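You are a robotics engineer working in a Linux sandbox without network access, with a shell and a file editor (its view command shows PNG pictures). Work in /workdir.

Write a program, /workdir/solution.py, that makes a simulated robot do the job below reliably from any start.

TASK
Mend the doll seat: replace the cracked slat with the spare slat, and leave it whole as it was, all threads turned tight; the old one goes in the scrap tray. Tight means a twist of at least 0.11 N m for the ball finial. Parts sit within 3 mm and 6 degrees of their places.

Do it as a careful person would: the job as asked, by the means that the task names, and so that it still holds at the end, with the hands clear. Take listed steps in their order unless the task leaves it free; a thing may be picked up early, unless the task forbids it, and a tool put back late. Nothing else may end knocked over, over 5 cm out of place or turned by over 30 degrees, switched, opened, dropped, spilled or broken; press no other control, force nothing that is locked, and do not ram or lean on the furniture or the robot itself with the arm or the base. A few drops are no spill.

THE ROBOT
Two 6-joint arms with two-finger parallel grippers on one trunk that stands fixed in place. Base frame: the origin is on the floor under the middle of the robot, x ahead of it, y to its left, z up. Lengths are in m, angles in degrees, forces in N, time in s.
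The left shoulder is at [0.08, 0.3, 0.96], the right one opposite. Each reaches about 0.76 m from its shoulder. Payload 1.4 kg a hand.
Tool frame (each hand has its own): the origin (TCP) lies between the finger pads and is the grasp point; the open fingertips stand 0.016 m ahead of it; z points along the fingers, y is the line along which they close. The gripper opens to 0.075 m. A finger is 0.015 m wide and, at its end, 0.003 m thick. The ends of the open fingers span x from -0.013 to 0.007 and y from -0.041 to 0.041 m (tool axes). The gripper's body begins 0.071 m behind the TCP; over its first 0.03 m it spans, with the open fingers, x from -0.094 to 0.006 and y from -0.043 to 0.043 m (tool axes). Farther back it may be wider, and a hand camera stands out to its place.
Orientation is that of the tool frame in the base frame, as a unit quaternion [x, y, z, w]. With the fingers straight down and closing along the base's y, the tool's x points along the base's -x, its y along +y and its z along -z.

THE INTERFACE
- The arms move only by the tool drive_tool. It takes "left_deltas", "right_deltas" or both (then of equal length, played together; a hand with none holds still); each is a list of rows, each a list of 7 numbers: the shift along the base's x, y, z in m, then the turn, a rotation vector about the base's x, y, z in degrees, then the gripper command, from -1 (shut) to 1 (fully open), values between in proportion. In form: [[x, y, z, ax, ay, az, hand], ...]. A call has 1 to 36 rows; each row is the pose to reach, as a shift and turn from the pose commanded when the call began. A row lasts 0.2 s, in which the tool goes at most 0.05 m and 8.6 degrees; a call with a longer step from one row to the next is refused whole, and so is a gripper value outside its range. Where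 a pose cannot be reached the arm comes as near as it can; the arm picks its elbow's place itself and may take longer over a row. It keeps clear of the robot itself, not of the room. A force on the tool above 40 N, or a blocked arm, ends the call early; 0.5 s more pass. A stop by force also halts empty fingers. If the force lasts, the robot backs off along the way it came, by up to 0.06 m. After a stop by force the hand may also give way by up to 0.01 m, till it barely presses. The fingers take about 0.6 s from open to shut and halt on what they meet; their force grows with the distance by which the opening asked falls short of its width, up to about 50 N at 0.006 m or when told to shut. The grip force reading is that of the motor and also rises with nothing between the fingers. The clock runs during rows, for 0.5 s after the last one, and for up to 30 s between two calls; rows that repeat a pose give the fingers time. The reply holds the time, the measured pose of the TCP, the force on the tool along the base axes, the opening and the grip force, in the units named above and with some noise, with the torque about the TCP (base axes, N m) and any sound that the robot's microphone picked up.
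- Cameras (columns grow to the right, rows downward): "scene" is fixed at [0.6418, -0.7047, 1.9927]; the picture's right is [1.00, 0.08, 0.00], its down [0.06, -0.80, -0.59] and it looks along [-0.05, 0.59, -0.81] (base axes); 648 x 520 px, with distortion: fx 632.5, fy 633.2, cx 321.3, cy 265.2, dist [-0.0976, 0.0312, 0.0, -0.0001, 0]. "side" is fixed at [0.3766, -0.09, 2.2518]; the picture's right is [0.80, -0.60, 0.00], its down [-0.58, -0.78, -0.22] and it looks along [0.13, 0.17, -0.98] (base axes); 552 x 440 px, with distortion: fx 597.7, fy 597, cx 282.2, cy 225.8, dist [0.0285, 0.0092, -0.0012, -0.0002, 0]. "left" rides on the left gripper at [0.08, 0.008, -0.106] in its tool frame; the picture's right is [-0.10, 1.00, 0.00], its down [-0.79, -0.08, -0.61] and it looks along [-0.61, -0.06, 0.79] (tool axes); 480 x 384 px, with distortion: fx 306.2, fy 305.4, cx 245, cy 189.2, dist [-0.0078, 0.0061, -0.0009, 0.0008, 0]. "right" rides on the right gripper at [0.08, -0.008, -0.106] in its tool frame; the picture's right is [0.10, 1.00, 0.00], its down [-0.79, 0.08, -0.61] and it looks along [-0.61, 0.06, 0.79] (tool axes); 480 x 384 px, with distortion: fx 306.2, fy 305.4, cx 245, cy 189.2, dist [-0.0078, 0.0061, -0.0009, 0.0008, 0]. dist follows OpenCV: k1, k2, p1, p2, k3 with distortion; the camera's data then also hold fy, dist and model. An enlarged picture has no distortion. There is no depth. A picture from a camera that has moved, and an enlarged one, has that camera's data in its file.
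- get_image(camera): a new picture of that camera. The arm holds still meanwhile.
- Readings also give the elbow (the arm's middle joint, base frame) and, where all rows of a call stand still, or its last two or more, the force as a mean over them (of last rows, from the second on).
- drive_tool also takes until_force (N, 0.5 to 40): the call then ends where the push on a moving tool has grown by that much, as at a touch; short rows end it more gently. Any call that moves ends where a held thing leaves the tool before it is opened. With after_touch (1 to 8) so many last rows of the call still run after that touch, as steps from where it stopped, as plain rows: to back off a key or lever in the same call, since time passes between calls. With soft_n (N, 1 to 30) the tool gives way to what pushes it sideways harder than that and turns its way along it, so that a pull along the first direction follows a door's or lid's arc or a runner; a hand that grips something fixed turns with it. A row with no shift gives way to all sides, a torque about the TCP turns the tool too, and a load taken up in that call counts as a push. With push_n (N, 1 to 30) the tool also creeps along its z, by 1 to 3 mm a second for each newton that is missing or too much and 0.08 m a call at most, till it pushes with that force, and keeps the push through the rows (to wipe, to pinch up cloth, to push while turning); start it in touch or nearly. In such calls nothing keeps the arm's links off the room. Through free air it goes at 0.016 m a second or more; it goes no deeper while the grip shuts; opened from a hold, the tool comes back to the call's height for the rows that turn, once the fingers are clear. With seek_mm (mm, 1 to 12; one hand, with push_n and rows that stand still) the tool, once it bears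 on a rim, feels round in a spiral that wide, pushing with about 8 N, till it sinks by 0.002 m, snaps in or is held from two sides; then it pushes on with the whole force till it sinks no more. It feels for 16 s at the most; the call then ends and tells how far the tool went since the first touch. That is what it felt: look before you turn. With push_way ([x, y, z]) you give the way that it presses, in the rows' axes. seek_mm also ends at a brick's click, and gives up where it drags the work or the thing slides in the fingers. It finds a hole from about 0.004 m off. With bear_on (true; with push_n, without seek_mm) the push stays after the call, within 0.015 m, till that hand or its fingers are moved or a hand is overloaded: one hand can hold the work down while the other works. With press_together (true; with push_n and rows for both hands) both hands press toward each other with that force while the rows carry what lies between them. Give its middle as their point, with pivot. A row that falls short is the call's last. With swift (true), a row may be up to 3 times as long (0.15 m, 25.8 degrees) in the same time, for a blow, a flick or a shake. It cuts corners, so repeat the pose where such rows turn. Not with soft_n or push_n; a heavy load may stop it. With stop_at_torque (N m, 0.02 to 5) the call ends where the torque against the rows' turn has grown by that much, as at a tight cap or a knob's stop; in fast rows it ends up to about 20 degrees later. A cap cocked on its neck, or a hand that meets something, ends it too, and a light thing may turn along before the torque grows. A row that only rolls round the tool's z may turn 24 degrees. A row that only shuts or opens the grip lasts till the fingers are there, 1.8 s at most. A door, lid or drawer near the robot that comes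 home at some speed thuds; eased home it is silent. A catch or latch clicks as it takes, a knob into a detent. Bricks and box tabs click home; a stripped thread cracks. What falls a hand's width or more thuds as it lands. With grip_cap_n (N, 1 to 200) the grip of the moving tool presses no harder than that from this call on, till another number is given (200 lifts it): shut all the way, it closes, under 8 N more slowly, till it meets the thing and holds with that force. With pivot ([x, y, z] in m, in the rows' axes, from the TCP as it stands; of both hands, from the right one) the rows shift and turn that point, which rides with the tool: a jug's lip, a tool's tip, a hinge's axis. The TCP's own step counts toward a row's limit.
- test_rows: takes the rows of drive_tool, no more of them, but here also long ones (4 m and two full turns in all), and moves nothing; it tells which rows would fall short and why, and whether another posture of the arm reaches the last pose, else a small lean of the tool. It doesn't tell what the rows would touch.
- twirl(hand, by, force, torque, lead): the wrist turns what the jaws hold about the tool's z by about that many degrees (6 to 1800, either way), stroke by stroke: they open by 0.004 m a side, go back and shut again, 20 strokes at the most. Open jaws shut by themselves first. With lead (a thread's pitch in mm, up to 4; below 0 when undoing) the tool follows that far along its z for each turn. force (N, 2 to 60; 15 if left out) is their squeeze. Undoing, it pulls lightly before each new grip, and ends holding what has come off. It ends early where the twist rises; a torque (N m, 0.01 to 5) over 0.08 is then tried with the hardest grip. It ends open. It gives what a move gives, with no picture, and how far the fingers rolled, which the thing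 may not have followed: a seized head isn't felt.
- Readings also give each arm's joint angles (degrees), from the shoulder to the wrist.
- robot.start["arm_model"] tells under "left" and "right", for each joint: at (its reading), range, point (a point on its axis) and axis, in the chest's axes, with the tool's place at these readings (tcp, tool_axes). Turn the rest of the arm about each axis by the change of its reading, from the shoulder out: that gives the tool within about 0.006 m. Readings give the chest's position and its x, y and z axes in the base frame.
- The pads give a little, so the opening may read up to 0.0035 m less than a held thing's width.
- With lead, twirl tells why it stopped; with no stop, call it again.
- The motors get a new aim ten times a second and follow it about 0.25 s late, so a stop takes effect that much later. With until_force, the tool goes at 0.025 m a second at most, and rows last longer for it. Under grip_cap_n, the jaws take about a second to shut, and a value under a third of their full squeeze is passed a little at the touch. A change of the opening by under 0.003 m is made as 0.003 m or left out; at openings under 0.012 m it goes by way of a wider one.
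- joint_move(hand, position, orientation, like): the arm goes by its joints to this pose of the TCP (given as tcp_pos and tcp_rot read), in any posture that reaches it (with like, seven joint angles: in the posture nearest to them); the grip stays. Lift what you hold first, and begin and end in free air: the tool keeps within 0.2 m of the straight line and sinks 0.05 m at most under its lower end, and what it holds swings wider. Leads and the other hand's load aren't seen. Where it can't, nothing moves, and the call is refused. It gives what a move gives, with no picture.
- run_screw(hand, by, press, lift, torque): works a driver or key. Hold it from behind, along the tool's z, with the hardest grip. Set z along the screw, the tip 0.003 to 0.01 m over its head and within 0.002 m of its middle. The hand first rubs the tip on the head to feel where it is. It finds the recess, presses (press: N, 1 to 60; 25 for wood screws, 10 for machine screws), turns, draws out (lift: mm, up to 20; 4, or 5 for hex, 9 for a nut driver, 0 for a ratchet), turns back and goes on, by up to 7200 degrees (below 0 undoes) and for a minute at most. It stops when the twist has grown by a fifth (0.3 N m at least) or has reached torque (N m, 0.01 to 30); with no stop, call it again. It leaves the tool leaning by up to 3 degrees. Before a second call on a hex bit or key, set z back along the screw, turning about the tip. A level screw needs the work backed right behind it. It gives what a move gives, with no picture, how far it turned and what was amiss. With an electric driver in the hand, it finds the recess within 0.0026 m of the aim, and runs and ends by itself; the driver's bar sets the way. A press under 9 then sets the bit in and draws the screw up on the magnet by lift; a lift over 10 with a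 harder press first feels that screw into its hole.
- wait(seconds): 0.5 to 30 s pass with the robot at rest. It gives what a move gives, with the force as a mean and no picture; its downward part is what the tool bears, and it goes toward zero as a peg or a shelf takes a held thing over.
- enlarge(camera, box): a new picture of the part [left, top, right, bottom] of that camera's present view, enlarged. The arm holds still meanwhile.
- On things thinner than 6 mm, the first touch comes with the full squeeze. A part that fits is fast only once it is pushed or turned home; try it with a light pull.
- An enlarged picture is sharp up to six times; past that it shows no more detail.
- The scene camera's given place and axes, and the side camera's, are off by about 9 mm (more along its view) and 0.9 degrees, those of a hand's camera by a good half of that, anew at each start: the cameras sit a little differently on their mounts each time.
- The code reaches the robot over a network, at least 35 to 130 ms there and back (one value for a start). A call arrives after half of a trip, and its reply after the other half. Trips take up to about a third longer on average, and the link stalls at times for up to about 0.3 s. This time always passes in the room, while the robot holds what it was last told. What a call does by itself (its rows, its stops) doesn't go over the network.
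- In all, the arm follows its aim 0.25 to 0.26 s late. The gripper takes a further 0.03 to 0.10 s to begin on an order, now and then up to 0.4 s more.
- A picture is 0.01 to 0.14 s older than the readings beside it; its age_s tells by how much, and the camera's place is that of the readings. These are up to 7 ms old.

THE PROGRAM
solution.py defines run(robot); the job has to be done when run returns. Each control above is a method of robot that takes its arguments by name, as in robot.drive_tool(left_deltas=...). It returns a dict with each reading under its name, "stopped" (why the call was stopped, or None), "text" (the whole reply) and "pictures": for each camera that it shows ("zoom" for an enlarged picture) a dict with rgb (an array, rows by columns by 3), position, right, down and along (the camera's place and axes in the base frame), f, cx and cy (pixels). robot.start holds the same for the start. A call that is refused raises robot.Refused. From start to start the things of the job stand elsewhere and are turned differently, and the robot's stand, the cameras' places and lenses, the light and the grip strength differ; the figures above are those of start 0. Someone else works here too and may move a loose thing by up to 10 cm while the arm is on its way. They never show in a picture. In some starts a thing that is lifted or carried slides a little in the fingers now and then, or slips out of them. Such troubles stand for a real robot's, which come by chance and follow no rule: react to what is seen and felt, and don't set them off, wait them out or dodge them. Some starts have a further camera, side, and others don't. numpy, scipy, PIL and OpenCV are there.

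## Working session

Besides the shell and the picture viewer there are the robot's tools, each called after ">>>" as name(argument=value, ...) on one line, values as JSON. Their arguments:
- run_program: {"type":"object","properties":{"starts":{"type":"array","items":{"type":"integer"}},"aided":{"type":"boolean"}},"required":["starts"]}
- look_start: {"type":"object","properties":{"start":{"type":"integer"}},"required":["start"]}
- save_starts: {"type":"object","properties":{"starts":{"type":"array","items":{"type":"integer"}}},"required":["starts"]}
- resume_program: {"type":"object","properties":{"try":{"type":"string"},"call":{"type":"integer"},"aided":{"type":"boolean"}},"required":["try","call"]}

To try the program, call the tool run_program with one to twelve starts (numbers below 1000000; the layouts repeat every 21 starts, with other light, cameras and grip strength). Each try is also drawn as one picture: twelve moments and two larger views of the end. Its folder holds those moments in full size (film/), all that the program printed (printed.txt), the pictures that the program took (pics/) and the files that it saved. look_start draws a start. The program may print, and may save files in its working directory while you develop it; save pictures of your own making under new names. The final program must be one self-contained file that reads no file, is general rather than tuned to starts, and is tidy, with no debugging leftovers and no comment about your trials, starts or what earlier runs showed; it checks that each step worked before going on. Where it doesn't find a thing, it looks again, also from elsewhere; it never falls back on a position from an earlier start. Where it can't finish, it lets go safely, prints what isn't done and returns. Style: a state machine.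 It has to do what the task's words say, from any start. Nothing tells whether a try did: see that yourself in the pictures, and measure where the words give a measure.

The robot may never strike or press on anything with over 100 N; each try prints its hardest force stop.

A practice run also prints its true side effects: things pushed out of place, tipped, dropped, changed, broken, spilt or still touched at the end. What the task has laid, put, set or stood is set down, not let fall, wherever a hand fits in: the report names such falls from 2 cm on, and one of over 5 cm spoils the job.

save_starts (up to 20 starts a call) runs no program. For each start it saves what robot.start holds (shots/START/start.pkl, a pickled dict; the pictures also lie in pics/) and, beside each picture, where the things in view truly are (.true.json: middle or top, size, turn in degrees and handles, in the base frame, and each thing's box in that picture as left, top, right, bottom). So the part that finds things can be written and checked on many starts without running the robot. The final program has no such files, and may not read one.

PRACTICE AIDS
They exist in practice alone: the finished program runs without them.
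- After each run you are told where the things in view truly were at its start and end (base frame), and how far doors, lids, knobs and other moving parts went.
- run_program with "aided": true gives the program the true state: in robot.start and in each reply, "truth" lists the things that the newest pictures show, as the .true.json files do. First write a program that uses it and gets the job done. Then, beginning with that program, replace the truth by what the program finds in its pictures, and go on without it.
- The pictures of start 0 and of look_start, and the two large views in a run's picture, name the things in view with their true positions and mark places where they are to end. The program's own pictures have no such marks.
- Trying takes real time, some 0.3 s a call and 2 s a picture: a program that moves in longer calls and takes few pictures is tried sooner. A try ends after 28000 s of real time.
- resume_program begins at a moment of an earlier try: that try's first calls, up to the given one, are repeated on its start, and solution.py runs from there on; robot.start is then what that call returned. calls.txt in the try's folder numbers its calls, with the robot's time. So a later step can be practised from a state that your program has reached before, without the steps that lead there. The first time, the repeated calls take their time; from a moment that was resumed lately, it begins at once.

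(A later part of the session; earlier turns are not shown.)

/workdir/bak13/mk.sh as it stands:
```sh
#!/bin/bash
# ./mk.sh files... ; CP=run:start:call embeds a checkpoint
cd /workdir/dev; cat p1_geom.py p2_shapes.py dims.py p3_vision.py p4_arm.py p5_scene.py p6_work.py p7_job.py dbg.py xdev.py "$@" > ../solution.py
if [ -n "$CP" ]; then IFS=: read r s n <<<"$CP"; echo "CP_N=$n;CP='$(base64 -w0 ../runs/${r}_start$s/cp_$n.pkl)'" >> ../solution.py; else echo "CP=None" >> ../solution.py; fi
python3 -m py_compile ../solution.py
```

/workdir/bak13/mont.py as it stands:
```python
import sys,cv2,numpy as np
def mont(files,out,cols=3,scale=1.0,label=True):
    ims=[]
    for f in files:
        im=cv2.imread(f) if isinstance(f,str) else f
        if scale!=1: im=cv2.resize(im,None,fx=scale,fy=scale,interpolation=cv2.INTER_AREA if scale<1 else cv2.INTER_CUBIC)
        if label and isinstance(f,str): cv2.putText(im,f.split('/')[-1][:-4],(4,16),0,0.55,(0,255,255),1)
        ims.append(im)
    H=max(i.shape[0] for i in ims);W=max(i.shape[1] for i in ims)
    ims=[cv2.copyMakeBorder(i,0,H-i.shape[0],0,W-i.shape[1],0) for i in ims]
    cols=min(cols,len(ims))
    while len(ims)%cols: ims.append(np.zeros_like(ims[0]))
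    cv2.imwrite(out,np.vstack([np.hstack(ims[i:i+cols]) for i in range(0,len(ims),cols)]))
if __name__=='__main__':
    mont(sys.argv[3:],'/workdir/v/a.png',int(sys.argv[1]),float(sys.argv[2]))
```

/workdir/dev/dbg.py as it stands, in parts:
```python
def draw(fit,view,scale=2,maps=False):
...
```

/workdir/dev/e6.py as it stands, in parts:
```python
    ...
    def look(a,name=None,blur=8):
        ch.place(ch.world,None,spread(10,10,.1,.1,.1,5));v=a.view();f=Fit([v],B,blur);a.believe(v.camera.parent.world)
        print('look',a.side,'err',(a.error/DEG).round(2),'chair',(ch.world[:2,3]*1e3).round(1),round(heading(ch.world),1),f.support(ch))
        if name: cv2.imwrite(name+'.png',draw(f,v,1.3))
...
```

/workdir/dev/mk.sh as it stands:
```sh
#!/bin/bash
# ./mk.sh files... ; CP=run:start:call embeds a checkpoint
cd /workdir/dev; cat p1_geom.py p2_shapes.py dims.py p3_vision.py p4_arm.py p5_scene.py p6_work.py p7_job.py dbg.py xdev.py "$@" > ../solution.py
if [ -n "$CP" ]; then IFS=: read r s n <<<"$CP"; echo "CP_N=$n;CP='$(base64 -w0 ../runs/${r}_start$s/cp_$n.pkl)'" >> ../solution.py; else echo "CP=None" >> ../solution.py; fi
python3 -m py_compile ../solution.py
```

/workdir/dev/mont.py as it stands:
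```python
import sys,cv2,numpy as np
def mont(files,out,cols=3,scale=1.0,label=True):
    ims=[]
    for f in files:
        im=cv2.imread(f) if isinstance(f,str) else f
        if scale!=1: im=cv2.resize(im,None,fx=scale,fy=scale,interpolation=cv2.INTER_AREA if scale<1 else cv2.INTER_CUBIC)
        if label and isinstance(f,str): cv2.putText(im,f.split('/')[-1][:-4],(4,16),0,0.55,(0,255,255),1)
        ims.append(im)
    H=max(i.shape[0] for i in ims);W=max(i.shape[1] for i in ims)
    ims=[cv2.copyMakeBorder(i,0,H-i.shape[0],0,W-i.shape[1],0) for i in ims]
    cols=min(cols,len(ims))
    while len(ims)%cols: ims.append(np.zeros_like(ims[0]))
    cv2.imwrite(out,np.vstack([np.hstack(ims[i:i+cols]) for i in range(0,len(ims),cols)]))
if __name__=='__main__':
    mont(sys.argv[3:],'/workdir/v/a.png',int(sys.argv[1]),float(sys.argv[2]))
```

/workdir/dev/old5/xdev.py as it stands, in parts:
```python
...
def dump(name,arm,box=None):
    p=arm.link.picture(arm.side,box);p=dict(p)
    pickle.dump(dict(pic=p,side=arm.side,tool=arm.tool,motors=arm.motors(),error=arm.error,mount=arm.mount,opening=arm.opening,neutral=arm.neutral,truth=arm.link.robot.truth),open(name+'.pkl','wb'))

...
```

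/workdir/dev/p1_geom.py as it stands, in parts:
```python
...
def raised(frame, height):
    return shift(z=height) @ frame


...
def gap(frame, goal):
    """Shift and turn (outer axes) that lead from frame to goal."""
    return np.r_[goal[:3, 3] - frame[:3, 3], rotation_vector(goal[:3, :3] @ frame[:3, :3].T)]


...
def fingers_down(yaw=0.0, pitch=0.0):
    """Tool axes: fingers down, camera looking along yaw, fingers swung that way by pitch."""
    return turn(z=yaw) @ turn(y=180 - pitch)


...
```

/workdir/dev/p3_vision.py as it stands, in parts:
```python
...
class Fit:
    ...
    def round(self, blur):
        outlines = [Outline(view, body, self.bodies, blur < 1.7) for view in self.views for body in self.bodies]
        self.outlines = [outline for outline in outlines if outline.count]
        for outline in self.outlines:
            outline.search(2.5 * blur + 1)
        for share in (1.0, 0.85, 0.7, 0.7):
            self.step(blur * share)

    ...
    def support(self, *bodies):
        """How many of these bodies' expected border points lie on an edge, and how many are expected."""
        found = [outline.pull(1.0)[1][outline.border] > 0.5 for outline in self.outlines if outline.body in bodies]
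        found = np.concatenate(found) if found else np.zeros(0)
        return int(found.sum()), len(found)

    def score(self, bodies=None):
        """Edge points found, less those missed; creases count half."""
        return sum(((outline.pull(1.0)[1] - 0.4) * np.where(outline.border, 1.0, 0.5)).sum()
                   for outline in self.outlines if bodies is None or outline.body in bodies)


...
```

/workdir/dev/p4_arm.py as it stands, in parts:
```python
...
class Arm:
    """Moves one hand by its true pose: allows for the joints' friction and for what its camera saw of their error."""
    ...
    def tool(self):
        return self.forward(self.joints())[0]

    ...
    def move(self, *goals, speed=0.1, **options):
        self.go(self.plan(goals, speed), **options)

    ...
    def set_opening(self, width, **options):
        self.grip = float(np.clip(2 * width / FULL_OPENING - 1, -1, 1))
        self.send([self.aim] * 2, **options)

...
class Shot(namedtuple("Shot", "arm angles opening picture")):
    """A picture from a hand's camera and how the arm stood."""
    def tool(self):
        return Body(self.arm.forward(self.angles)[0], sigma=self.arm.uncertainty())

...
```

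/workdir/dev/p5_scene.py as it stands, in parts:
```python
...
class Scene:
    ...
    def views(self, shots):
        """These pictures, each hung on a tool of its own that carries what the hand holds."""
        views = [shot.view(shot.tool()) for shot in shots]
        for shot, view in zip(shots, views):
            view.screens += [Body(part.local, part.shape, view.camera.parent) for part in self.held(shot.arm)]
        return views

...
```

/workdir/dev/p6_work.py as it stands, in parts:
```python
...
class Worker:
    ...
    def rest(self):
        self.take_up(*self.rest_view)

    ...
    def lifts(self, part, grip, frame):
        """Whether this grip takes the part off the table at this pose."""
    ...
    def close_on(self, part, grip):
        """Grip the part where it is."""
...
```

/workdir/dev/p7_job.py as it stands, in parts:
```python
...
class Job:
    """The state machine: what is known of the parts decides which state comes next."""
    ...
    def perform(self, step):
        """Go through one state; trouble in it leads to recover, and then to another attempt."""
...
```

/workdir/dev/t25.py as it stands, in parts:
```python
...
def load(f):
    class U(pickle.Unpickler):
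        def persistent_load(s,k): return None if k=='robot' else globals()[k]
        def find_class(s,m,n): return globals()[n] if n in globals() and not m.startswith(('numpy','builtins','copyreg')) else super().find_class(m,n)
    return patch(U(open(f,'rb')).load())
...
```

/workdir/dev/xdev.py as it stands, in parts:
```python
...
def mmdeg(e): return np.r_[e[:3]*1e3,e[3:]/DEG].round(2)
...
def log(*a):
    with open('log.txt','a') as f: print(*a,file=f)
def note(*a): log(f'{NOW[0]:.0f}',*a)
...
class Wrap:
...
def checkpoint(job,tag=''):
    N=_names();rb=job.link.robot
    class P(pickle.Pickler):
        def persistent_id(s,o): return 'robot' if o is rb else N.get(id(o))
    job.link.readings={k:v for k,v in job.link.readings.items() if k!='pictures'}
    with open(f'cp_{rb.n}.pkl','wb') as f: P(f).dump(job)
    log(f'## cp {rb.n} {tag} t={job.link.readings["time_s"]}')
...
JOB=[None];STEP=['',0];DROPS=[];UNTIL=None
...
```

```bash
cd /workdir; ls runs | tail -15; ls runs/069_start45 | head; ls runs/069_start45 | wc -l; grep -h "PECK" runs/069_start45/log.txt | cut -c1-200 | head -40; cat dev/xdev.py | head -120
```

```text
068_start53
068_start54
068_start55
069_start45
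069_start46
069_start56
069_start57
069_start58
069_start59
069_start60
069_start61
069_start62
069_start63
069_start64
069_start65
calls.txt
cp_0.pkl
cp_1020.pkl
cp_1083.pkl
cp_1126.pkl
cp_1171.pkl
cp_1344.pkl
cp_1367.pkl
cp_1479.pkl
cp_1486.pkl
415
1634 PECK [-1.32  1.49  1.9 ] spot [2.41 1.27] cot 1.96 drop 0.00 next [ 0.8 -0. ]
1652 PECK [-2.37  0.16 -1.34] spot [-0.28  0.03] cot 1.92 drop 2.43 next [ 0.9 -0. ]
2053 PECK [-0.77  0.07 -0.29] spot [-0.93  0.08] cot 0.52 drop 0.00 next [ 0.4 -0. ]
2071 PECK [-0.49 -0.26 -0.42] spot [-0.71 -0.25] cot 0.52 drop 0.00 next [ 0.6 -0. ]
2089 PECK [ 1.04 -1.25  2.42] spot [ 2.33 -1.34] cot 0.53 drop 0.00 next [0.6 0.1]
2104 PECK [-0.81 -0.09  0.2 ] spot [-0.25 -0.12] cot 0.52 drop 0.86 next [ 0.4 -0. ]
2122 PECK [-0.61  0.02 -0.13] spot [-0.39  0.01] cot 0.53 drop 0.55 next [ 0.4 -0. ]
2136 PECK [-0.43 -0.44 -0.31] spot [-0.43 -0.44] cot 0.53 drop 0.31 next [ 0.6 -0. ]
2151 PECK [-0.3  -0.21 -0.52] spot [-0.28 -0.21] cot 0.53 drop 0.57 next [ 0.6 -0. ]
2181 PECK [-0.76 -0.08 -0.2 ] spot [-0.87 -0.07] cot 0.52 drop 0.00 next [ 0.5 -0. ]
2200 PECK [-0.49  0.08 -0.83] spot [-0.62  0.08] cot 0.53 drop 0.59 next [ 0.4 -0. ]
2219 PECK [-0.52  0.05 -0.83] spot [-0.57  0.05] cot 0.54 drop 0.74 next [ 0.4 -0. ]
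2237 PECK [-0.54  0.05 -0.92] spot [-0.89  0.07] cot 0.55 drop 0.27 next [ 0.5 -0. ]
2254 PECK [-0.2   0.09 -1.45] spot [-0.77  0.1 ] cot 0.55 drop 0.42 next [ 0.5 -0. ]
2265 PECK [-0.13  0.04 -1.67] spot [-0.92  0.06] cot 0.56 drop 0.26 next [ 0.6 -0. ]
2282 PECK [ 0.2  -0.35 -1.72] spot [-0.67 -0.34] cot 0.57 drop 0.22 next [ 0.6 -0. ]
2326 PECK [0.26 1.46 1.98] spot [1.37 1.41] cot 0.56 drop 0.00 next [ 0.2 -0. ]
2339 PECK [-0.46  0.   -0.68] spot [ 0.37 -0.05] cot 0.55 drop 2.19 next [-0.1 -0. ]
import pickle,io,base64,time,traceback
np.set_printoptions(precision=2,suppress=True,linewidth=200)
def mmdeg(e): return np.r_[e[:3]*1e3,e[3:]/DEG].round(2)
NOW=[0];SHOT=[0];DRAW=[True];PROF={}
def log(*a):
    with open('log.txt','a') as f: print(*a,file=f)
def note(*a): log(f'{NOW[0]:.0f}',*a)
def show(fit,scene,arm):
    SHOT[0]+=1;n=arm.link.robot.n
    if DRAW[0]:
        ims=[cv2.resize(draw(fit,v,1),(480,384)) for v in fit.views];cv2.imwrite(f'f{n:04d}.jpg',np.hstack(ims))
    names=[('seat',scene.seat),('stand',scene.stand),('tray',scene.tray)]+[(p.name.replace(' ','')[:6],p) for p in scene.parts]
    S=[(k,*fit.support(b)) for k,b in names]
    log(f'      look#{n}',(arm.error/DEG).round(1),'seat',(scene.seat.world[:2,3]*1e3).round(),round(heading(scene.seat.world)),' '.join(f'{k}:{a}/{b}' for k,a,b in S if b))
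def rep(tag,a): log(tag,NOW[0],a.side,(a.tool[:3,3]*1e3).round(1),'F',a.reading('force'),'M',a.reading('moment'),'op',a.opening,a.reading('grasp_force'))
def keep(name,arm,box=None):
    p=arm.link.picture(arm.side,box)
    pickle.dump(dict(pic=dict(p),tool=arm.tool,mount=arm.mount,opening=arm.opening,neutral=arm.neutral,read={k:v for k,v in arm.link.readings.items() if k not in('pictures','text')}),open(name+'.pkl','wb'))
    cv2.imwrite(name+'.png',p['rgb'][...,::-1])
def szoom(link,name,P,half=54,cam='scene'):
    p=link.robot.get_image(camera=cam)['pictures'][cam]
    L=carry(inverse(camera_pose(p)),P);u,v=L[:2]/L[2]*p['f']+[p['cx'],p['cy']];h,w=p['rgb'].shape[:2];hv=half*h/w
    u=np.clip(u,half,w-half);v=np.clip(v,hv,h-hv);z=link.picture(cam,[u-half,v-hv,u+half,v+hv]);cv2.imwrite(name+'.png',z['rgb'][...,::-1])
def _names(): return {id(v):k for k,v in globals().items() if isinstance(v,type) and v.__module__==Body.__module__ or k in('FRAME','STAND','TRAY','SLATS','RAILS','FINIALS')}
class Wrap:
    def __init__(s,r,n=0): s.r=r;s.n=n;s.start=r.start;s.Refused=r.Refused;s.truth=[];s.seen=[]
    def __getattr__(s,k):
        def f(**a):
            s.n+=1;t=time.time();drop=k=='drive_tool' and inject(a);r=getattr(s.r,k)(**a)
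            if drop: r=dict(r,stopped='the held thing left the tool (injected)')
            e=PROF.setdefault(k,[0,0]);e[0]+=1;e[1]=round(e[1]+time.time()-t,1)
            NOW[0]=r.get('time_s',NOW[0])
            if k=='get_image': s.truth=r.get('truth',[]);s.seen+=[t for t in s.truth if 'centre' in t]
            for key in r:
                if key not in KEYS and r[key] is not None and not key.startswith(('left_','right_')) and not any(w in key for w in('joints allow','taken','every row','times;')): log('   REPLY',s.n,key,str(r[key])[:200])
            return r
        return f
KEYS={'time_s','pictures','text','truth','chest position','chest axes'}
def checkpoint(job,tag=''):
    N=_names();rb=job.link.robot
    class P(pickle.Pickler):
        def persistent_id(s,o): return 'robot' if o is rb else N.get(id(o))
    job.link.readings={k:v for k,v in job.link.readings.items() if k!='pictures'}
    with open(f'cp_{rb.n}.pkl','wb') as f: P(f).dump(job)
    log(f'## cp {rb.n} {tag} t={job.link.readings["time_s"]}')
def restore(robot):
    rb=Wrap(robot,CP_N)
    class U(pickle.Unpickler):
        def persistent_load(s,k): return rb if k=='robot' else globals()[k]
    j=U(io.BytesIO(base64.b64decode(CP))).load();return patch(j)
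def patch(j):
    s=j.scene
    for a in s.arms: a.__dict__.setdefault('usual',(a.error,a.offset))
    for t in (s.seat,s.stand,s.tray,*s.parts):
        if not hasattr(t,'stray'): t.last_seen,t.stray=t.world[:2,3],(0.2 if j.seat_place is not None else np.inf)
    for p in s.parts:
        p.__dict__.setdefault('unsure',False);p.shape=p.kind.shape
    return j
def dumpviews(arm,shots):
    checkpoint(JOB[0],'views');pickle.dump(([(s.arm.side,s.angles,s.opening,dict(s.picture)) for s in shots],arm.link.robot.truth),open(f'views_{arm.link.robot.n}.pkl','wb'))
def tr(link,*names):
    near=np.array(link.readings['left_tcp_pos'])
    r=[(t['name'][:7],*(np.array(t['centre'])*1e3).round().astype(int).tolist(),t['yaw'],t['tilt']) for t in link.robot.truth if any(n in t['name'] for n in names) and 'centre' in t and 'stand' not in t['name'] and ('slat' not in names or np.linalg.norm(t['centre']-near)<.06 or 'frame' in t['name'])]
    if r: log('      truth',*r)


JOB=[None];STEP=['',0];DROPS=[];UNTIL=None
def inject(a):
    j=JOB[0]
    if not j or not DROPS: return False
    for w in (j.left,j.right):
        rows=a.get(w.arm.side+'_deltas')
        if rows and w.load and len(rows)>=4 and np.linalg.norm(rows[-1][:3])>.01 and rows[0][6]<-.99:
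            STEP[1]+=1
            for d in DROPS:
                if d[0] in STEP[0] and d[1]==STEP[1]:
                    DROPS.remove(d);k=min(max(1,int(len(rows)*d[2])),28);op=2*(w.arm.opening+.012)/.075-1
                    a[w.arm.side+'_deltas']=rows[:k]+[rows[k-1][:6]+[op]]*4+[rows[k-1][:6]+[-1.0]]*3
                    log('DROP',d,w.load.name,(w.arm.tool[:3,3]*1e3).round(),(np.array(rows[k-1][:3])*1e3).round());return True
    return False
def dumpshots(job,shots):
    rb=job.link.robot;T={}
    for t in rb.seen: T[(t['name'],*np.round(np.array(t['centre'])*200))]=t
    checkpoint(job,'shots')
    pickle.dump(([(s.arm.side,s.angles,s.opening,dict(s.picture)) for s in shots],list(T.values())),open(f'shots_{rb.n}.pkl','wb'))
    if job.seat_place is not None: log('      truth',*[(t['name'][:7],*(np.array(t['centre'])*1e3).round().astype(int).tolist(),t['yaw'],t['tilt']) for t in T.values() if t['centre'][2]<.8 and t['tilt']>5])
def stop_here(job,step):
    tag=step[0].__name__+' '+' '.join(getattr(a,'name','') for a in step[1:])
    if UNTIL and UNTIL in tag: return True
    JOB[0]=job;STEP[:]=tag,0;job.link.robot.seen=[];checkpoint(job,tag)
def drive(robot,until=None,job=None):
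    global UNTIL
    UNTIL=until or UNTIL
    j=job or (restore(robot) if CP else Job(Wrap(robot)))
    try: j.run()
    except Exception as e:
        log('EXC',traceback.format_exc()[-1500:]);print('EXC',repr(e)[:200])
        return None
    checkpoint(j,'end');log(PROF);return j
```

```bash
cd /workdir/runs; for s in 46 57 58 63; do echo "== $s"; grep -B3 "TROUBLE.*slat stand" 069_start$s/log.txt | cut -c1-210; done
```

```text
== 46
      look#428 [-0.2  0.1  0.8  2.9  0.6 -0.2] seat [454. 154.] 8 seat:102/124 stand:50/78 tray:20/23 cracke:27/32 middle:25/28 topsla:30/30 toprai:44/45 rightf:2/2 leftfi:1/1 spares:15/15
      look#430 [-0.1 -0.1  0.8  2.8  1.  -0. ] seat [455. 154.] 8 seat:51/63 stand:62/116 cracke:9/9 topsla:28/31 toprai:107/110 rightf:1/1 leftfi:26/28
      look#431 [-0.1 -0.1  0.8  2.8  1.  -0. ] seat [455. 153.] 8 seat:51/63 stand:52/116 cracke:8/8 topsla:27/32 toprai:109/110 leftfi:25/28
TROUBLE 793.5 park Missing('the slat stand is not to be seen') ['park', 'set_down', 'measure', 'look', 'look']
--
      look#502 [-0.3 -0.3  0.8  3.   1.  -0.3] seat [454. 152.] 8 seat:50/55 stand:46/97 topsla:29/31 toprai:108/108
      look#505 [-0.4 -0.4  0.8  2.9  0.8 -0.3] seat [454. 151.] 8 seat:49/54 stand:149/253 topsla:161/185 toprai:104/104
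      look#507 [-0.4 -0.4  0.8  2.9  0.8 -0.3] seat [454. 151.] 8 seat:55/62 stand:60/139 tray:0/14 cracke:0/1 topsla:41/45 toprai:109/112
TROUBLE 918.5 park Missing('the slat stand is not to be seen') ['park', 'set_down', 'look', 'look']
== 57
869 place [ 40. 160.  -0.   0.   0.   0.]
      look#499 [-1.2 -0.  -0.9 -1.9 -1.7 -2.5] seat [498. 179.] -9 seat:82/99 stand:36/76 tray:1/1 cracke:18/22 middle:20/26 topsla:23/26 toprai:39/46 leftfi:1/1 spares:18/19
      look#501 [-1.2 -0.  -0.9 -1.9 -1.7 -2.5] seat [500. 179.] -8 seat:38/46 stand:22/88 middle:38/39 topsla:101/106 toprai:106/111
TROUBLE 881.2 park Missing('the slat stand is not to be seen') ['park', 'set_down', 'travel', 'look', 'look']
--
## cp 868 park spare slat t=1507.4
1507 place [ 40. 160.   0.   0.  -0. 180.]
      look#873 [ 0.  -0.3 -0.6 -2.1 -1.2 -2. ] seat [496. 180.] -8 seat:88/107 stand:4/43 tray:1/2 middle:8/8 topsla:29/32 toprai:40/45 spares:44/48
TROUBLE 1516.0 park Missing('the slat stand is not to be seen') ['park', 'set_down', 'travel', 'look', 'look']
--
## cp 931 park spare slat t=1612.7
1613 place [ 80. 160.   0.   0.   0. 180.]
      look#942 [-0.2  0.1 -0.4 -1.7 -1.5 -1.6] seat [496. 180.] -8 seat:121/141 stand:0/41 tray:1/2 topsla:11/12 toprai:25/27 spares:45/51
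TROUBLE 1627.1 park Missing('the slat stand is not to be seen') ['park', 'set_down', 'travel', 'look', 'look']
== 58
      look#448 [-0.7  0.5 -0.5  1.5 -1.9  2.1] seat [478. 126.] -59 seat:89/104 stand:82/82 tray:13/20 middle:41/42 topsla:30/31 toprai:42/43 rightf:13/14 spares:17/18
      look#450 [-0.7  0.5 -0.7  1.9 -1.7  2.2] seat [478. 125.] -59 seat:43/45 stand:72/98 middle:42/47 topsla:96/100 toprai:104/104
      look#451 [-0.7  0.5 -0.7  1.9 -1.7  2.2] seat [478. 125.] -59 seat:44/46 stand:33/97 middle:43/47 topsla:94/96 toprai:103/103
TROUBLE 863.8 park Missing('the slat stand is not to be seen') ['park', 'set_down', 'measure', 'look', 'look']
== 63
803 place [ 40. 160.   0.   0.   0.   0.]
      look#432 [ 1.4  0.6 -0.4  1.6  2.2  1.4] seat [479. 264.] 40 seat:71/77 stand:70/73 tray:1/1 cracke:22/28 middle:22/27 topsla:22/24 toprai:40/41 spares:16/17
      look#434 [ 1.4  0.6 -0.4  1.6  2.2  1.4] seat [480. 264.] 41 seat:28/34 stand:39/89 middle:31/32 topsla:82/99 toprai:106/106
TROUBLE 814.3 park Missing('the slat stand is not to be seen') ['park', 'set_down', 'travel', 'look', 'look']
```

```bash
cd /workdir/runs; grep -B14 "TROUBLE.*between the fingers" 069_start57/log.txt | cut -c1-210; echo; grep -B4 "TROUBLE.*cannot reach" 069_start59/log.txt 069_start45/log.txt -h| cut -c1-240
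```

```text
      truth ('cracked', 776, -166, 758, 85.0, 129)
## cp 654 fetch spare slat t=1156.0
1156 fetch by left [-22.    0.   32.5   0.  -15.    0. ]
      look#659 [-0.7  0.1 -0.9 -2.2 -1.4 -2.4] seat [496. 179.] -9 seat:97/119 stand:46/91 tray:21/21 middle:10/17 topsla:24/28 toprai:32/36 spares:19/19
      look#661 [-0.7  0.1 -0.9 -2.  -1.3 -2.3] seat [497. 179.] -9 seat:10/14 stand:71/116 middle:6/6 spares:39/49
1167 align [ 0.41  0.32 -3.26 -0.07 -0.7   0.44]
      look#663 [-1.5 -0.3 -1.3 -2.8 -2.3 -1.4] seat [497. 180.] -9 seat:0/6 stand:70/113 middle:0/3 spares:77/96
1169 align [ 0.97  2.41 -0.17  1.09  1.04 -0.73]
      look#670 [-1.5 -0.4 -1.4 -2.9 -2.4 -1.4] seat [497. 179.] -9 seat:0/6 stand:65/110 middle:1/3 spares:41/53
1176 align [ 1.95 -2.55 -0.39  0.28  1.5  -0.06]
      look#677 [-1.4 -0.3 -1.3 -2.7 -1.8 -1.8] seat [496. 179.] -9 seat:1/8 stand:70/114 middle:0/2 spares:43/56
1182 align [ 0.4  -1.23 -1.61  0.44  1.83 -0.03]
      look#684 [-1.3 -0.3 -1.2 -2.6 -1.5 -1.9] seat [496. 179.] -9 seat:1/6 stand:72/113 middle:0/1 spares:48/59
1188 align [ 0.45 -0.32  0.08  0.62  1.41  0.01]
TROUBLE 1189.9 fetch Missing('the spare slat is not between the fingers') ['fetch', 'take', 'close_on', 'clasp']
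--
1290 fetch by left [ 16.    -0.    33.    31.26  -0.   177.27]
      look#752 [-0.2 -0.5 -0.6 -1.9 -1.3 -2.1] seat [496. 180.] -9 seat:110/138 stand:43/89 tray:17/21 middle:7/8 topsla:19/22 toprai:24/27 spares:13/14
      look#754 [-0.3 -0.4 -0.5 -2.  -1.3 -2. ] seat [498. 180.] -10 seat:36/46 stand:69/117 middle:5/5 spares:46/60
1329 align [ 4.55 -0.64 -1.96  0.01 -0.51  0.  ]
      look#761 [-0.3 -0.4 -0.6 -2.  -1.4 -1.9] seat [499. 180.] -10 seat:34/47 stand:73/122 middle:6/7 spares:44/51
1335 align [ 1.23 -0.33 -2.27  0.29  0.39  0.08]
      look#763 [-0.9 -0.8 -1.  -2.9 -2.2 -1.4] seat [501. 183.] -9 seat:5/18 stand:63/117 middle:0/2 spares:81/91
1337 align [ 3.08  0.73  0.21  1.1   0.72 -0.15]
      look#770 [-1.1 -0.7 -0.9 -2.8 -1.9 -1.9] seat [500. 183.] -9 seat:5/19 stand:79/120 middle:0/4 spares:45/54
1344 align [ 0.85 -0.85 -0.52  0.55  1.19 -0.09]
      look#776 [-0.9 -0.5 -0.9 -2.6 -1.3 -2.4] seat [500. 182.] -9 seat:6/18 stand:71/119 middle:0/3 spares:39/52
1349 align [ 1.28 -2.34 -1.79  0.13  1.06  0.16]
      look#782 [-0.7 -0.5 -0.8 -2.4 -1.  -2.4] seat [500. 182.] -10 seat:6/19 stand:69/122 middle:0/2 spares:44/52
1354 align [-0.77  0.36 -0.26  0.71  0.92 -0.07]
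TROUBLE 1355.8 fetch Missing('the spare slat is not between the fingers') ['fetch', 'take', 'close_on', 'clasp']

      look#1284 [-1.1  0.1  0.2  3.   0.5 -0.3] seat [489. 331.] -62 rightf:26/26
1888 align [ -3.8   -2.   -11.8   -1.43   0.62  -0.63]
      look#1286 [-0.7  0.   0.1  2.9  1.1  0.1] seat [489. 331.] -62 rightf:27/27
1890 align [ 1.36  0.57  2.51 -0.41 -0.77 -0.12]
TROUBLE 1889.8 fetch Trouble('the left arm cannot reach [0.53 0.53 0.75]') ['fetch', 'take', 'close_on', 'move', 'plan']
--
2052 align [ 0.69 -0.57  1.28 -1.37 -0.56  0.23]
      look#1411 [-1.2  0.1 -1.   3.   1.7 -1. ] seat [488. 332.] -62 rightf:28/30
2059 align [ 0.57  0.23 -0.13 -1.11 -0.57  0.17]
      look#1413 [-1.4  0.2 -0.8  3.2  2.  -1.1] seat [488. 332.] -62 rightf:16/18
TROUBLE 2061.1 fetch Trouble('the left arm cannot reach [0.55 0.53 0.76]') ['fetch', 'lift', 'move', 'plan']
--
352 place [180.   190.     0.    -0.15  -0.04  56.22]
      look#160 [-0.3 -0.   0.4 -1.4  0.9 -0.5] seat [463. 150.] -16 stand:41/41 rightf:21/21
      look#162 [-3.2 -0.7  2.3 -5.2 -2.9 -3.5] seat [463. 150.] -16 stand:95/95 rightf:21/21
      look#164 [-3.2 -0.9  2.1 -5.5 -3.8 -3.6] seat [463. 150.] -16 stand:92/92 rightf:115/120
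TROUBLE 362.0 park Trouble('the left arm cannot reach [0.58 0.35 0.77]') ['park', 'set_down', 'move', 'plan']
```

```bash
cd /workdir/dev; cat fm.py; python3 fm.py 069_start57 3 659 661 663 684 501 942; grep -n "truth" ../runs/069_start57/log.txt | grep -i "spare\|back sl" | head -5 | cut -c1-200
```

```text
# fm.py run cols frames...  (first 480 px of each frame unless suffixed +)
import sys,cv2,glob;sys.path.insert(0,'/workdir/dev')
from mont import mont
ims=[]
for n in sys.argv[3:]:
    im=cv2.imread(f'/workdir/runs/{sys.argv[1]}/f{int(n.strip("+")):04d}.jpg')
    for k in range(im.shape[1]//480 if n.endswith('+') else 1):
        i=im[:,480*k:480*k+480].copy();cv2.putText(i,n,(4,16),0,.55,(0,255,255),1);ims.append(i)
mont(ims,'/workdir/v/a.png',int(sys.argv[2]))
309:      truth ('doll se', 485, 123, 815, -9.0, 0) ('back sl', 495, 181, 905, -10.0, 1)
312:      truth ('doll se', 485, 123, 815, -9.0, 0) ('back sl', 495, 181, 937, -9.0, 1)
325:      truth ('back sl', 484, 396, 738, -53.0, 3)
336:      truth ('doll se', 485, 122, 815, -9.0, 0) ('back sl', 495, 180, 871, -9.0, 1)
339:      truth ('doll se', 486, 122, 815, -9.0, 0) ('back sl', 495, 179, 904, -10.0, 1)
```

View /workdir/v/a.png

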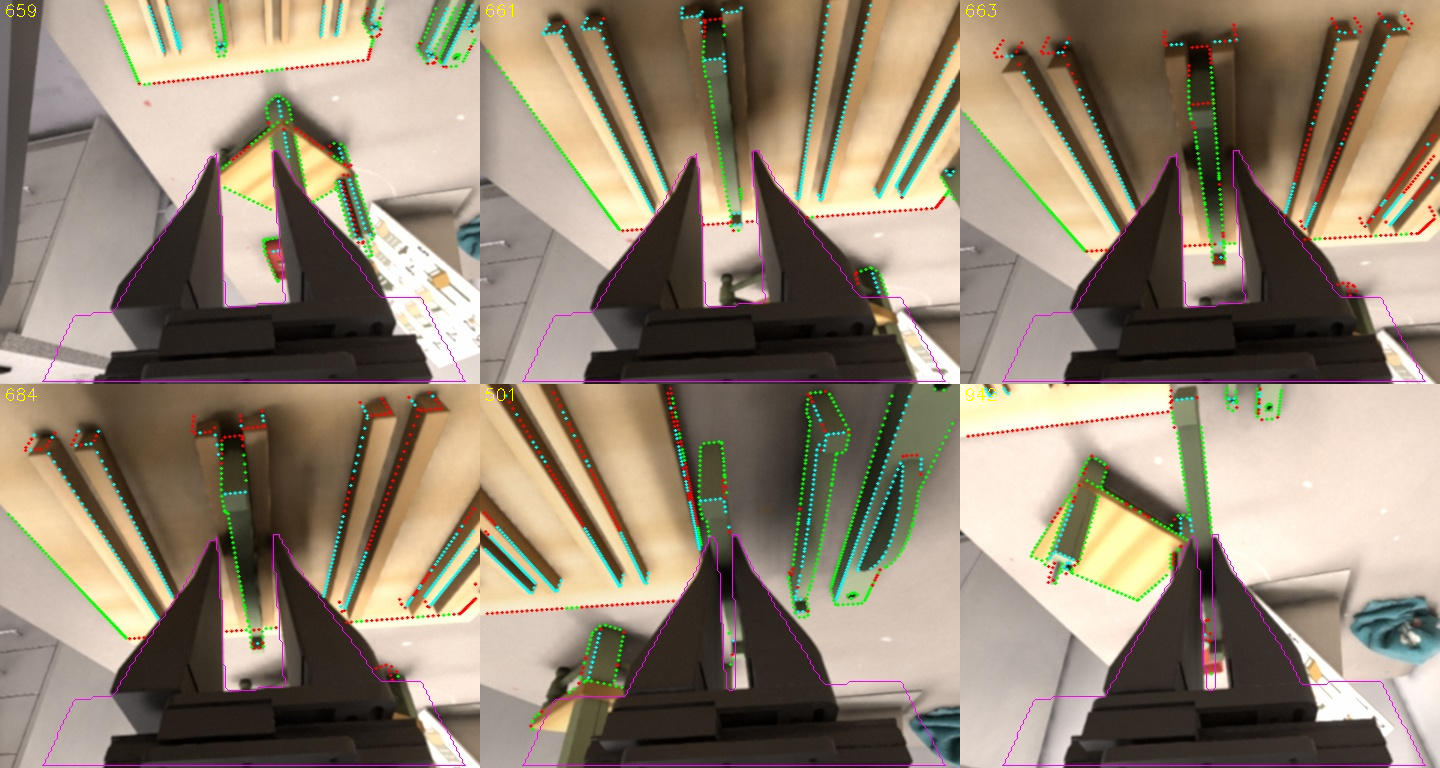

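```bash
cd /workdir/dev; cat t25.py; cat dbg.py; cat > e36.py <<'E'
def run(robot):
    j=Job(Wrap(robot));JOB[0]=j
    j.perform((j.search,None));j.perform((j.find_crack,))
    old=Arm.shoot
    def shoot(self,box=None):
        s=old(self,box)
        if box is None:
            checkpoint(j,'look');pickle.dump((s.angles,s.opening,dict(s.picture),j.link.robot.truth),open(f'look_{j.link.robot.n}.pkl','wb'))
        return s
    Arm.shoot=shoot
    sp=j.scene.spare;w=j.left
    gs=[g for g in sp.kind.grips if w.lifts(sp,g,sp.world)]
    for g in gs[:2]:
        try:
            note('grip',mmdeg(gap(fingers_down(),g)));w.close_on(sp,g);note('ok',w.arm.opening)
        except Trouble as t: log('TROUBLE',t)
        w.arm.set_opening(0.026);w.arm.move(raised(w.arm.tool,0.04));w.rest()
E
./mk.sh e36.py
```

```text
import pickle,io,sys
exec(open('/workdir/solution.py').read())
def load(f):
    class U(pickle.Unpickler):
        def persistent_load(s,k): return None if k=='robot' else globals()[k]
        def find_class(s,m,n): return globals()[n] if n in globals() and not m.startswith(('numpy','builtins','copyreg')) else super().find_class(m,n)
    return patch(U(open(f,'rb')).load())
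if __name__=='__main__':
  import glob
  for r in sys.argv[1:]:
    for f in sorted(glob.glob(f'../runs/{r}/cp_*.pkl'),key=lambda f:int(f.split('_')[-1][:-4])):
        a=load(f).left.arm;print(f[-14:],a.kick.ravel(),(a.lag/DEG).ravel())
def cp(r,s,n): return load(f'/workdir/runs/{r}_start{s}/cp_{n}.pkl')
def draw(fit,view,scale=2,maps=False):
    im=view.rgb
    if maps: im=np.dstack([view.maps[RED]+view.maps[WOOD],view.maps[GREEN]+view.maps[WOOD]*.6,view.maps[IVORY]*.6])*255
    im=cv2.resize(im.clip(0,255).astype(np.uint8)[...,::-1],None,fx=scale,fy=scale,interpolation=cv2.INTER_CUBIC)
    for o in (fit.outlines if fit else []):
        if o.view is not view: continue
        P=(view.project(carry(o.body.world,o.points))+.5)*scale-.5;m,s=o.pull(1.0)
        for p,k,b in zip(P,s,o.border):
            cv2.circle(im,tuple((p*8).round().astype(int)),8,((0,255,0) if b else (255,255,0)) if k>.5 else (0,0,255),-1,cv2.LINE_AA,3)
    if view.screens:
        g=np.stack(np.meshgrid(np.arange(0,view.size[0],3),np.arange(0,view.size[1],3)),-1)
        m=(view.cast([],g.reshape(-1,2))[1]==HAND).reshape(g.shape[:2]).astype(np.uint8)
        for c in cv2.findContours(m,cv2.RETR_LIST,cv2.CHAIN_APPROX_NONE)[0]: cv2.polylines(im,[(c*3*scale).astype(np.int32)],True,(255,0,255),1)
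    return im
```

>>> run_program(starts=[57,55,46,58], aided=true)

```text
start 57: the program ran to its end; ended at 297 s after 247 calls; force stops 0; side effects: none; picture: runs/070_start57/film.png
truly, at the start (base frame, m): doll seat frame middle [0.485, 0.122, 0.815], turned -7.0 degrees; spare slat middle [0.275, 0.286, 0.746], turned -52.0 degrees; back slat middle [0.493, 0.18, 0.835], turned -7.0 degrees; back slat middle [0.493, 0.18, 0.869], turned -7.0 degrees; top rail middle [0.493, 0.18, 0.903], turned -7.0 degrees; ball finial middle [0.421, 0.189, 0.916], turned -7.0 degrees; ball finial middle [0.564, 0.171, 0.916], turned -7.0 degrees; cracked slat middle [0.493, 0.18, 0.801], turned -7.0 degrees; scrap top [0.76, -0.163, 0.724], turned -45.0 degrees; slat stand middle [0.298, 0.304, 0.73], turned -52.0 degrees; scrap tray middle [0.76, -0.163, 0.737], turned -45.0 degrees
truly, at the end (base frame, m): doll seat frame middle [0.485, 0.122, 0.815], turned -7.0 degrees; spare slat middle [0.277, 0.285, 0.746], turned -52.0 degrees; back slat middle [0.493, 0.18, 0.835], turned -7.0 degrees; back slat middle [0.493, 0.18, 0.869], turned -7.0 degrees; top rail middle [0.493, 0.18, 0.903], turned -7.0 degrees; ball finial middle [0.421, 0.189, 0.916], turned -7.0 degrees; ball finial middle [0.564, 0.171, 0.916], turned -7.0 degrees; cracked slat middle [0.493, 0.18, 0.801], turned -7.0 degrees; scrap top [0.76, -0.163, 0.724], turned -45.0 degrees; slat stand middle [0.3, 0.305, 0.73], turned -52.0 degrees

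start 55: the program ran to its end; ended at 86 s after 39 calls; force stops 0; side effects: none; picture: runs/070_start55/film.png
truly, at the start (base frame, m): doll seat frame middle [0.411, 0.13, 0.815], turned -63.0 degrees; spare slat middle [0.21, 0.308, 0.746], turned -60.0 degrees; back slat middle [0.464, 0.157, 0.835], turned -63.0 degrees; back slat middle [0.464, 0.157, 0.869], turned -63.0 degrees; top rail middle [0.464, 0.157, 0.903], turned -63.0 degrees; ball finial middle [0.431, 0.221, 0.916], turned -63.0 degrees; ball finial middle [0.497, 0.094, 0.916], turned -63.0 degrees; cracked slat middle [0.464, 0.157, 0.801], turned -63.0 degrees; scrap top [0.632, -0.151, 0.724], turned -40.0 degrees; slat stand middle [0.236, 0.323, 0.73], turned -60.0 degrees; scrap tray middle [0.632, -0.151, 0.737], turned -40.0 degrees
truly, at the end (base frame, m): doll seat frame middle [0.411, 0.13, 0.815], turned -63.0 degrees; spare slat middle [0.21, 0.308, 0.746], turned -60.0 degrees; back slat middle [0.464, 0.157, 0.835], turned -63.0 degrees; back slat middle [0.464, 0.157, 0.869], turned -63.0 degrees; top rail middle [0.464, 0.157, 0.903], turned -63.0 degrees; ball finial middle [0.431, 0.221, 0.916], turned -63.0 degrees; ball finial middle [0.497, 0.094, 0.916], turned -63.0 degrees; cracked slat middle [0.464, 0.157, 0.801], turned -63.0 degrees; scrap top [0.632, -0.151, 0.724], turned -40.0 degrees; slat stand middle [0.236, 0.323, 0.73], turned -60.0 degrees; scrap tray middle [0.632, -0.151, 0.737], turned -40.0 degrees

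start 46: the program ran to its end; ended at 89 s after 39 calls; force stops 0; side effects: none; picture: runs/070_start46/film.png
truly, at the start (base frame, m): doll seat frame middle [0.444, 0.078, 0.815], turned 2.0 degrees; spare slat middle [0.199, 0.287, 0.746], turned -37.0 degrees; back slat middle [0.442, 0.137, 0.835], turned 2.0 degrees; back slat middle [0.442, 0.137, 0.869], turned 2.0 degrees; top rail middle [0.442, 0.137, 0.903], turned 2.0 degrees; ball finial middle [0.37, 0.134, 0.916], turned 2.0 degrees; ball finial middle [0.514, 0.14, 0.916], turned 2.0 degrees; cracked slat middle [0.442, 0.137, 0.801], turned 2.0 degrees; scrap top [0.636, -0.122, 0.724], turned -56.0 degrees; slat stand middle [0.216, 0.311, 0.73], turned -37.0 degrees; scrap tray middle [0.636, -0.122, 0.737], turned -56.0 degrees
truly, at the end (base frame, m): doll seat frame middle [0.444, 0.078, 0.815], turned 2.0 degrees; spare slat middle [0.199, 0.287, 0.746], turned -37.0 degrees; back slat middle [0.442, 0.137, 0.835], turned 2.0 degrees; back slat middle [0.442, 0.137, 0.869], turned 2.0 degrees; top rail middle [0.442, 0.137, 0.903], turned 2.0 degrees; ball finial middle [0.37, 0.134, 0.916], turned 2.0 degrees; ball finial middle [0.514, 0.14, 0.916], turned 2.0 degrees; cracked slat middle [0.442, 0.137, 0.801], turned 2.0 degrees; scrap top [0.636, -0.122, 0.724], turned -56.0 degrees; slat stand middle [0.216, 0.311, 0.73], turned -37.0 degrees; scrap tray middle [0.636, -0.122, 0.737], turned -56.0 degrees

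start 58: the program ran to its end; ended at 89 s after 39 calls; force stops 0; side effects: none; picture: runs/070_start58/film.png
truly, at the start (base frame, m): doll seat frame middle [0.429, 0.099, 0.815], turned -64.0 degrees; spare slat middle [0.22, 0.299, 0.746], turned -38.0 degrees; back slat middle [0.482, 0.125, 0.835], turned -64.0 degrees; back slat middle [0.482, 0.125, 0.869], turned -64.0 degrees; top rail middle [0.482, 0.125, 0.903], turned -64.0 degrees; ball finial middle [0.45, 0.19, 0.916], turned -64.0 degrees; ball finial middle [0.514, 0.061, 0.916], turned -64.0 degrees; cracked slat middle [0.482, 0.125, 0.801], turned -64.0 degrees; scrap top [0.709, -0.148, 0.724], turned -77.0 degrees; slat stand middle [0.238, 0.322, 0.73], turned -38.0 degrees; scrap tray middle [0.709, -0.148, 0.737], turned -77.0 degrees
truly, at the end (base frame, m): doll seat frame middle [0.429, 0.099, 0.815], turned -64.0 degrees; spare slat middle [0.22, 0.299, 0.746], turned -38.0 degrees; back slat middle [0.482, 0.125, 0.835], turned -64.0 degrees; back slat middle [0.482, 0.125, 0.869], turned -64.0 degrees; top rail middle [0.482, 0.125, 0.903], turned -64.0 degrees; ball finial middle [0.45, 0.19, 0.916], turned -64.0 degrees; ball finial middle [0.514, 0.061, 0.916], turned -64.0 degrees; cracked slat middle [0.482, 0.125, 0.801], turned -64.0 degrees; scrap top [0.709, -0.148, 0.724], turned -77.0 degrees; slat stand middle [0.238, 0.322, 0.73], turned -38.0 degrees
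```

```bash
cd /workdir/dev; grep -v "^## " ../runs/070_start57/log.txt | tail -50 | cut -c1-170; ls ../runs/070_start57/look_*
```

```text
      look#107 [-0.7 -0.1 -0.7 -2.8 -0.8 -2.1] seat [497. 179.] -7 seat:0/7 stand:60/111 spares:44/51
151 align [ 0.03 -2.34 -1.94 -0.39 -0.2  -0.32]
      look#114 [-0.8 -0.1 -0.7 -2.9 -0.8 -2. ] seat [497. 179.] -7 seat:0/6 stand:57/109 spares:48/55
157 align [-0.1  -2.48 -1.67  0.14 -0.61 -0.4 ]
      look#121 [-0.8 -0.2 -0.7 -2.9 -0.8 -2. ] seat [497. 179.] -7 seat:0/6 stand:62/107 spares:47/55
163 align [-0.27 -2.45 -1.69  0.29 -0.94 -0.22]
      look#128 [-0.7 -0.2 -0.7 -2.9 -0.8 -2.1] seat [497. 179.] -7 seat:0/6 stand:64/109 spares:49/56
170 align [-0.28 -2.5  -1.64  0.4  -1.17 -0.25]
      look#135 [-0.8 -0.2 -0.7 -2.9 -0.8 -2. ] seat [497. 179.] -7 seat:0/5 stand:63/105 spares:49/57
176 align [-0.34 -2.79 -1.56  0.86 -1.63 -0.3 ]
      look#142 [-0.9 -0.2 -0.7 -2.9 -0.8 -2.1] seat [497. 179.] -7 seat:0/5 stand:63/107 spares:48/56
      look#144 [-0.2  0.2 -0.2 -2.8 -1.2 -1.9] seat [497. 180.] -7 seat:0/10 stand:70/104 spares:19/32
184 ok 0.0072
196 grip [-16.   0.  33.   0. -20.   0.]
      look#152 [-0.2  0.  -0.4 -2.5 -1.1 -1.8] seat [495. 179.] -7 seat:76/92 stand:47/95 tray:17/17 cracke:6/11 middle:6/7 topsla:10/10 toprai:5/7 leftfi:15/17 spares:15
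      look#154 [-0.3  0.1 -0.5 -2.4 -1.3 -1.7] seat [496. 179.] -8 seat:34/42 stand:94/140 spares:54/65
206 align [ 0.05 -3.54 -2.73 -0.73  0.61  0.36]
      look#161 [-0.3  0.  -0.5 -2.4 -1.3 -1.7] seat [496. 179.] -8 seat:30/42 stand:89/133 spares:45/49
213 align [-0.07 -1.59 -2.93  0.07  0.67  0.09]
      look#163 [-0.  -0.4 -0.4 -2.7 -0.5 -1.9] seat [497. 179.] -8 seat:6/17 stand:66/118 spares:47/59
215 align [ 0.98 -0.8  -4.03 -0.78  0.46  0.15]
      look#165 [-0.1 -0.4 -0.4 -2.7 -0.5 -1.9] seat [497. 179.] -8 seat:5/13 stand:70/118 spares:45/54
217 align [ 2.57 -2.86 -1.94  0.07 -0.4  -0.64]
      look#172 [-0.8 -0.4 -0.4 -2.7 -0.9 -2. ] seat [497. 180.] -8 seat:5/13 stand:74/119 spares:40/51
223 align [ 2.17 -2.72 -1.77  0.96 -0.7  -0.8 ]
      look#179 [-0.4 -0.4 -0.4 -2.7 -0.6 -1.8] seat [497. 179.] -8 seat:5/13 stand:70/116 spares:46/55
229 align [ 2.31 -3.42 -2.09  1.46 -1.04 -0.59]
      look#186 [-0.6 -0.5 -0.4 -2.7 -0.7 -1.8] seat [497. 179.] -8 seat:5/14 stand:72/119 spares:44/53
236 align [ 2.1  -3.39 -1.97  2.32 -1.27 -0.56]
      look#188 [-0.8 -0.4 -0.3 -2.5 -0.6 -2.6] seat [497. 179.] -8 seat:5/17 stand:71/114 spares:46/57
237 align [ 3.49 -2.58 -1.59 -1.14  0.01  0.24]
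      look#195 [-0.9 -0.4 -0.3 -2.5 -0.5 -2.6] seat [497. 179.] -8 seat:5/14 stand:77/119 spares:47/56
244 align [ 2.85 -2.02 -1.55 -1.25 -0.18 -0.59]
      look#202 [-0.8 -0.4 -0.3 -2.5 -0.4 -2.5] seat [497. 179.] -8 seat:4/14 stand:72/115 spares:50/58
250 align [ 2.23 -1.37 -1.57 -1.29 -0.34 -0.27]
      look#209 [-0.8 -0.4 -0.3 -2.5 -0.4 -2.6] seat [497. 179.] -8 seat:4/12 stand:69/119 spares:46/57
256 align [ 3.37 -2.9  -1.66 -1.23 -0.4  -0.49]
      look#216 [-0.8 -0.4 -0.3 -2.6 -0.4 -2.5] seat [497. 179.] -8 seat:3/10 stand:70/118 spares:43/56
263 align [ 3.36 -3.1  -1.7  -1.39 -0.67 -0.46]
      look#223 [-0.8 -0.4 -0.3 -2.5 -0.5 -2.5] seat [497. 179.] -8 seat:4/11 stand:73/118 spares:48/57
269 align [ 3.57 -3.55 -1.76 -1.52 -0.7  -0.31]
      look#225 [-0.8 -0.4 -0.3 -2.5 -0.7 -2.5] seat [497. 179.] -8 seat:3/10 stand:73/117 spares:43/57
270 align [ 4.   -4.33 -1.91 -0.82 -0.62 -0.86]
      look#227 [-1.  -0.4 -0.4 -2.6 -0.8 -2.5] seat [497. 179.] -8 seat:4/10 stand:75/122 spares:43/55
272 align [ 2.88 -3.02 -1.79 -0.66 -1.02 -0.85]
      look#234 [-0.7 -0.5 -0.4 -2.6 -0.7 -2.4] seat [497. 178.] -8 seat:4/12 stand:70/116 spares:47/59
278 align [ 1.31 -1.42 -1.99 -0.69 -1.59 -0.43]
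      look#241 [-0.8 -0.5 -0.4 -2.6 -0.8 -2.5] seat [497. 179.] -8 seat:2/11 stand:71/114 spares:48/58
      look#243 [-1.1 -0.  -0.2 -2.  -0.2 -3.8] seat [495. 177.] -10 seat:12/28 stand:68/111 spares:30/40
286 ok 0.0072
../runs/070_start57/look_105.pkl
../runs/070_start57/look_107.pkl
../runs/070_start57/look_114.pkl
../runs/070_start57/look_121.pkl
../runs/070_start57/look_128.pkl
../runs/070_start57/look_135.pkl
../runs/070_start57/look_142.pkl
../runs/070_start57/look_144.pkl
../runs/070_start57/look_152.pkl
../runs/070_start57/look_154.pkl
../runs/070_start57/look_161.pkl
../runs/070_start57/look_163.pkl
../runs/070_start57/look_165.pkl
../runs/070_start57/look_172.pkl
../runs/070_start57/look_179.pkl
../runs/070_start57/look_186.pkl
../runs/070_start57/look_188.pkl
../runs/070_start57/look_195.pkl
../runs/070_start57/look_202.pkl
../runs/070_start57/look_209.pkl
../runs/070_start57/look_216.pkl
../runs/070_start57/look_223.pkl
../runs/070_start57/look_225.pkl
../runs/070_start57/look_227.pkl
../runs/070_start57/look_234.pkl
../runs/070_start57/look_241.pkl
../runs/070_start57/look_243.pkl
../runs/070_start57/look_47.pkl
../runs/070_start57/look_49.pkl
../runs/070_start57/look_51.pkl
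../runs/070_start57/look_58.pkl
../runs/070_start57/look_63.pkl
../runs/070_start57/look_70.pkl
../runs/070_start57/look_77.pkl
../runs/070_start57/look_84.pkl
../runs/070_start57/look_91.pkl
../runs/070_start57/look_98.pkl
```

```bash
cd /workdir/dev; cat > t70.py <<'E'
import sys;A=sys.argv[1:];sys.argv=sys.argv[:1]
exec(open('t25.py').read())
import glob,os
from mont import mont
os.chdir('/tmp')
def replay(n,run='070_start57'):
    j=load(f'/workdir/runs/{run}/cp_{n}.pkl');ang,op,pic,truth=pickle.load(open(f'/workdir/runs/{run}/look_{n}.pkl','rb'))
    arm=j.left.arm;arm.shoot=lambda box=None:Shot(arm,ang,op,pic)
    return j,arm
def show(*a): pass
if __name__=='__main__':
  ims=[]
  for n in map(int,A):
    j,arm=replay(n);before=arm.tool
    fit=j.left.look()
    sp=j.scene.spare
    print(n,mmdeg(gap(before,arm.tool)),'tool z',round(arm.tool[2,3]*1e3,1),fit.support(j.scene.stand),fit.support(sp),round(fit.score(),1),round(fit.score([sp]),1),j.left.focus.name,mmdeg(gap(np.eye(4),sp.local)))
    ims.append(draw(fit,fit.views[0],2)[:560])
  mont(ims,'/workdir/v/a.png',2)
E
python3 t70.py 49 51 128 209
```

```text
49 [-0.01  0.74  0.2  -0.05  0.11  0.16] tool z 790.7 (76, 118) (45, 57) 104.8 15.3 spare slat [  0.52 -29.79   9.03   0.24   0.05  -0.04]
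51 [ 0.32 -0.38  2.54 -1.02 -1.78  1.07] tool z 763.2 (65, 109) (72, 88) 56.2 23.6 spare slat [  0.41 -28.56   9.09   0.41   0.05   1.55]
128 [ 0.27 -1.35 -0.04 -0.07  0.02 -0.13] tool z 763.3 (64, 109) (50, 58) 66.4 18.0 spare slat [  5.36 -27.93   9.1    1.32   0.27   0.23]
209 [-0.1  -0.08 -0.14 -0.13 -0.07  0.  ] tool z 763.7 (73, 120) (49, 61) 68.1 15.4 spare slat [  8.86 -28.18   8.99   0.6    0.44   0.28]
```

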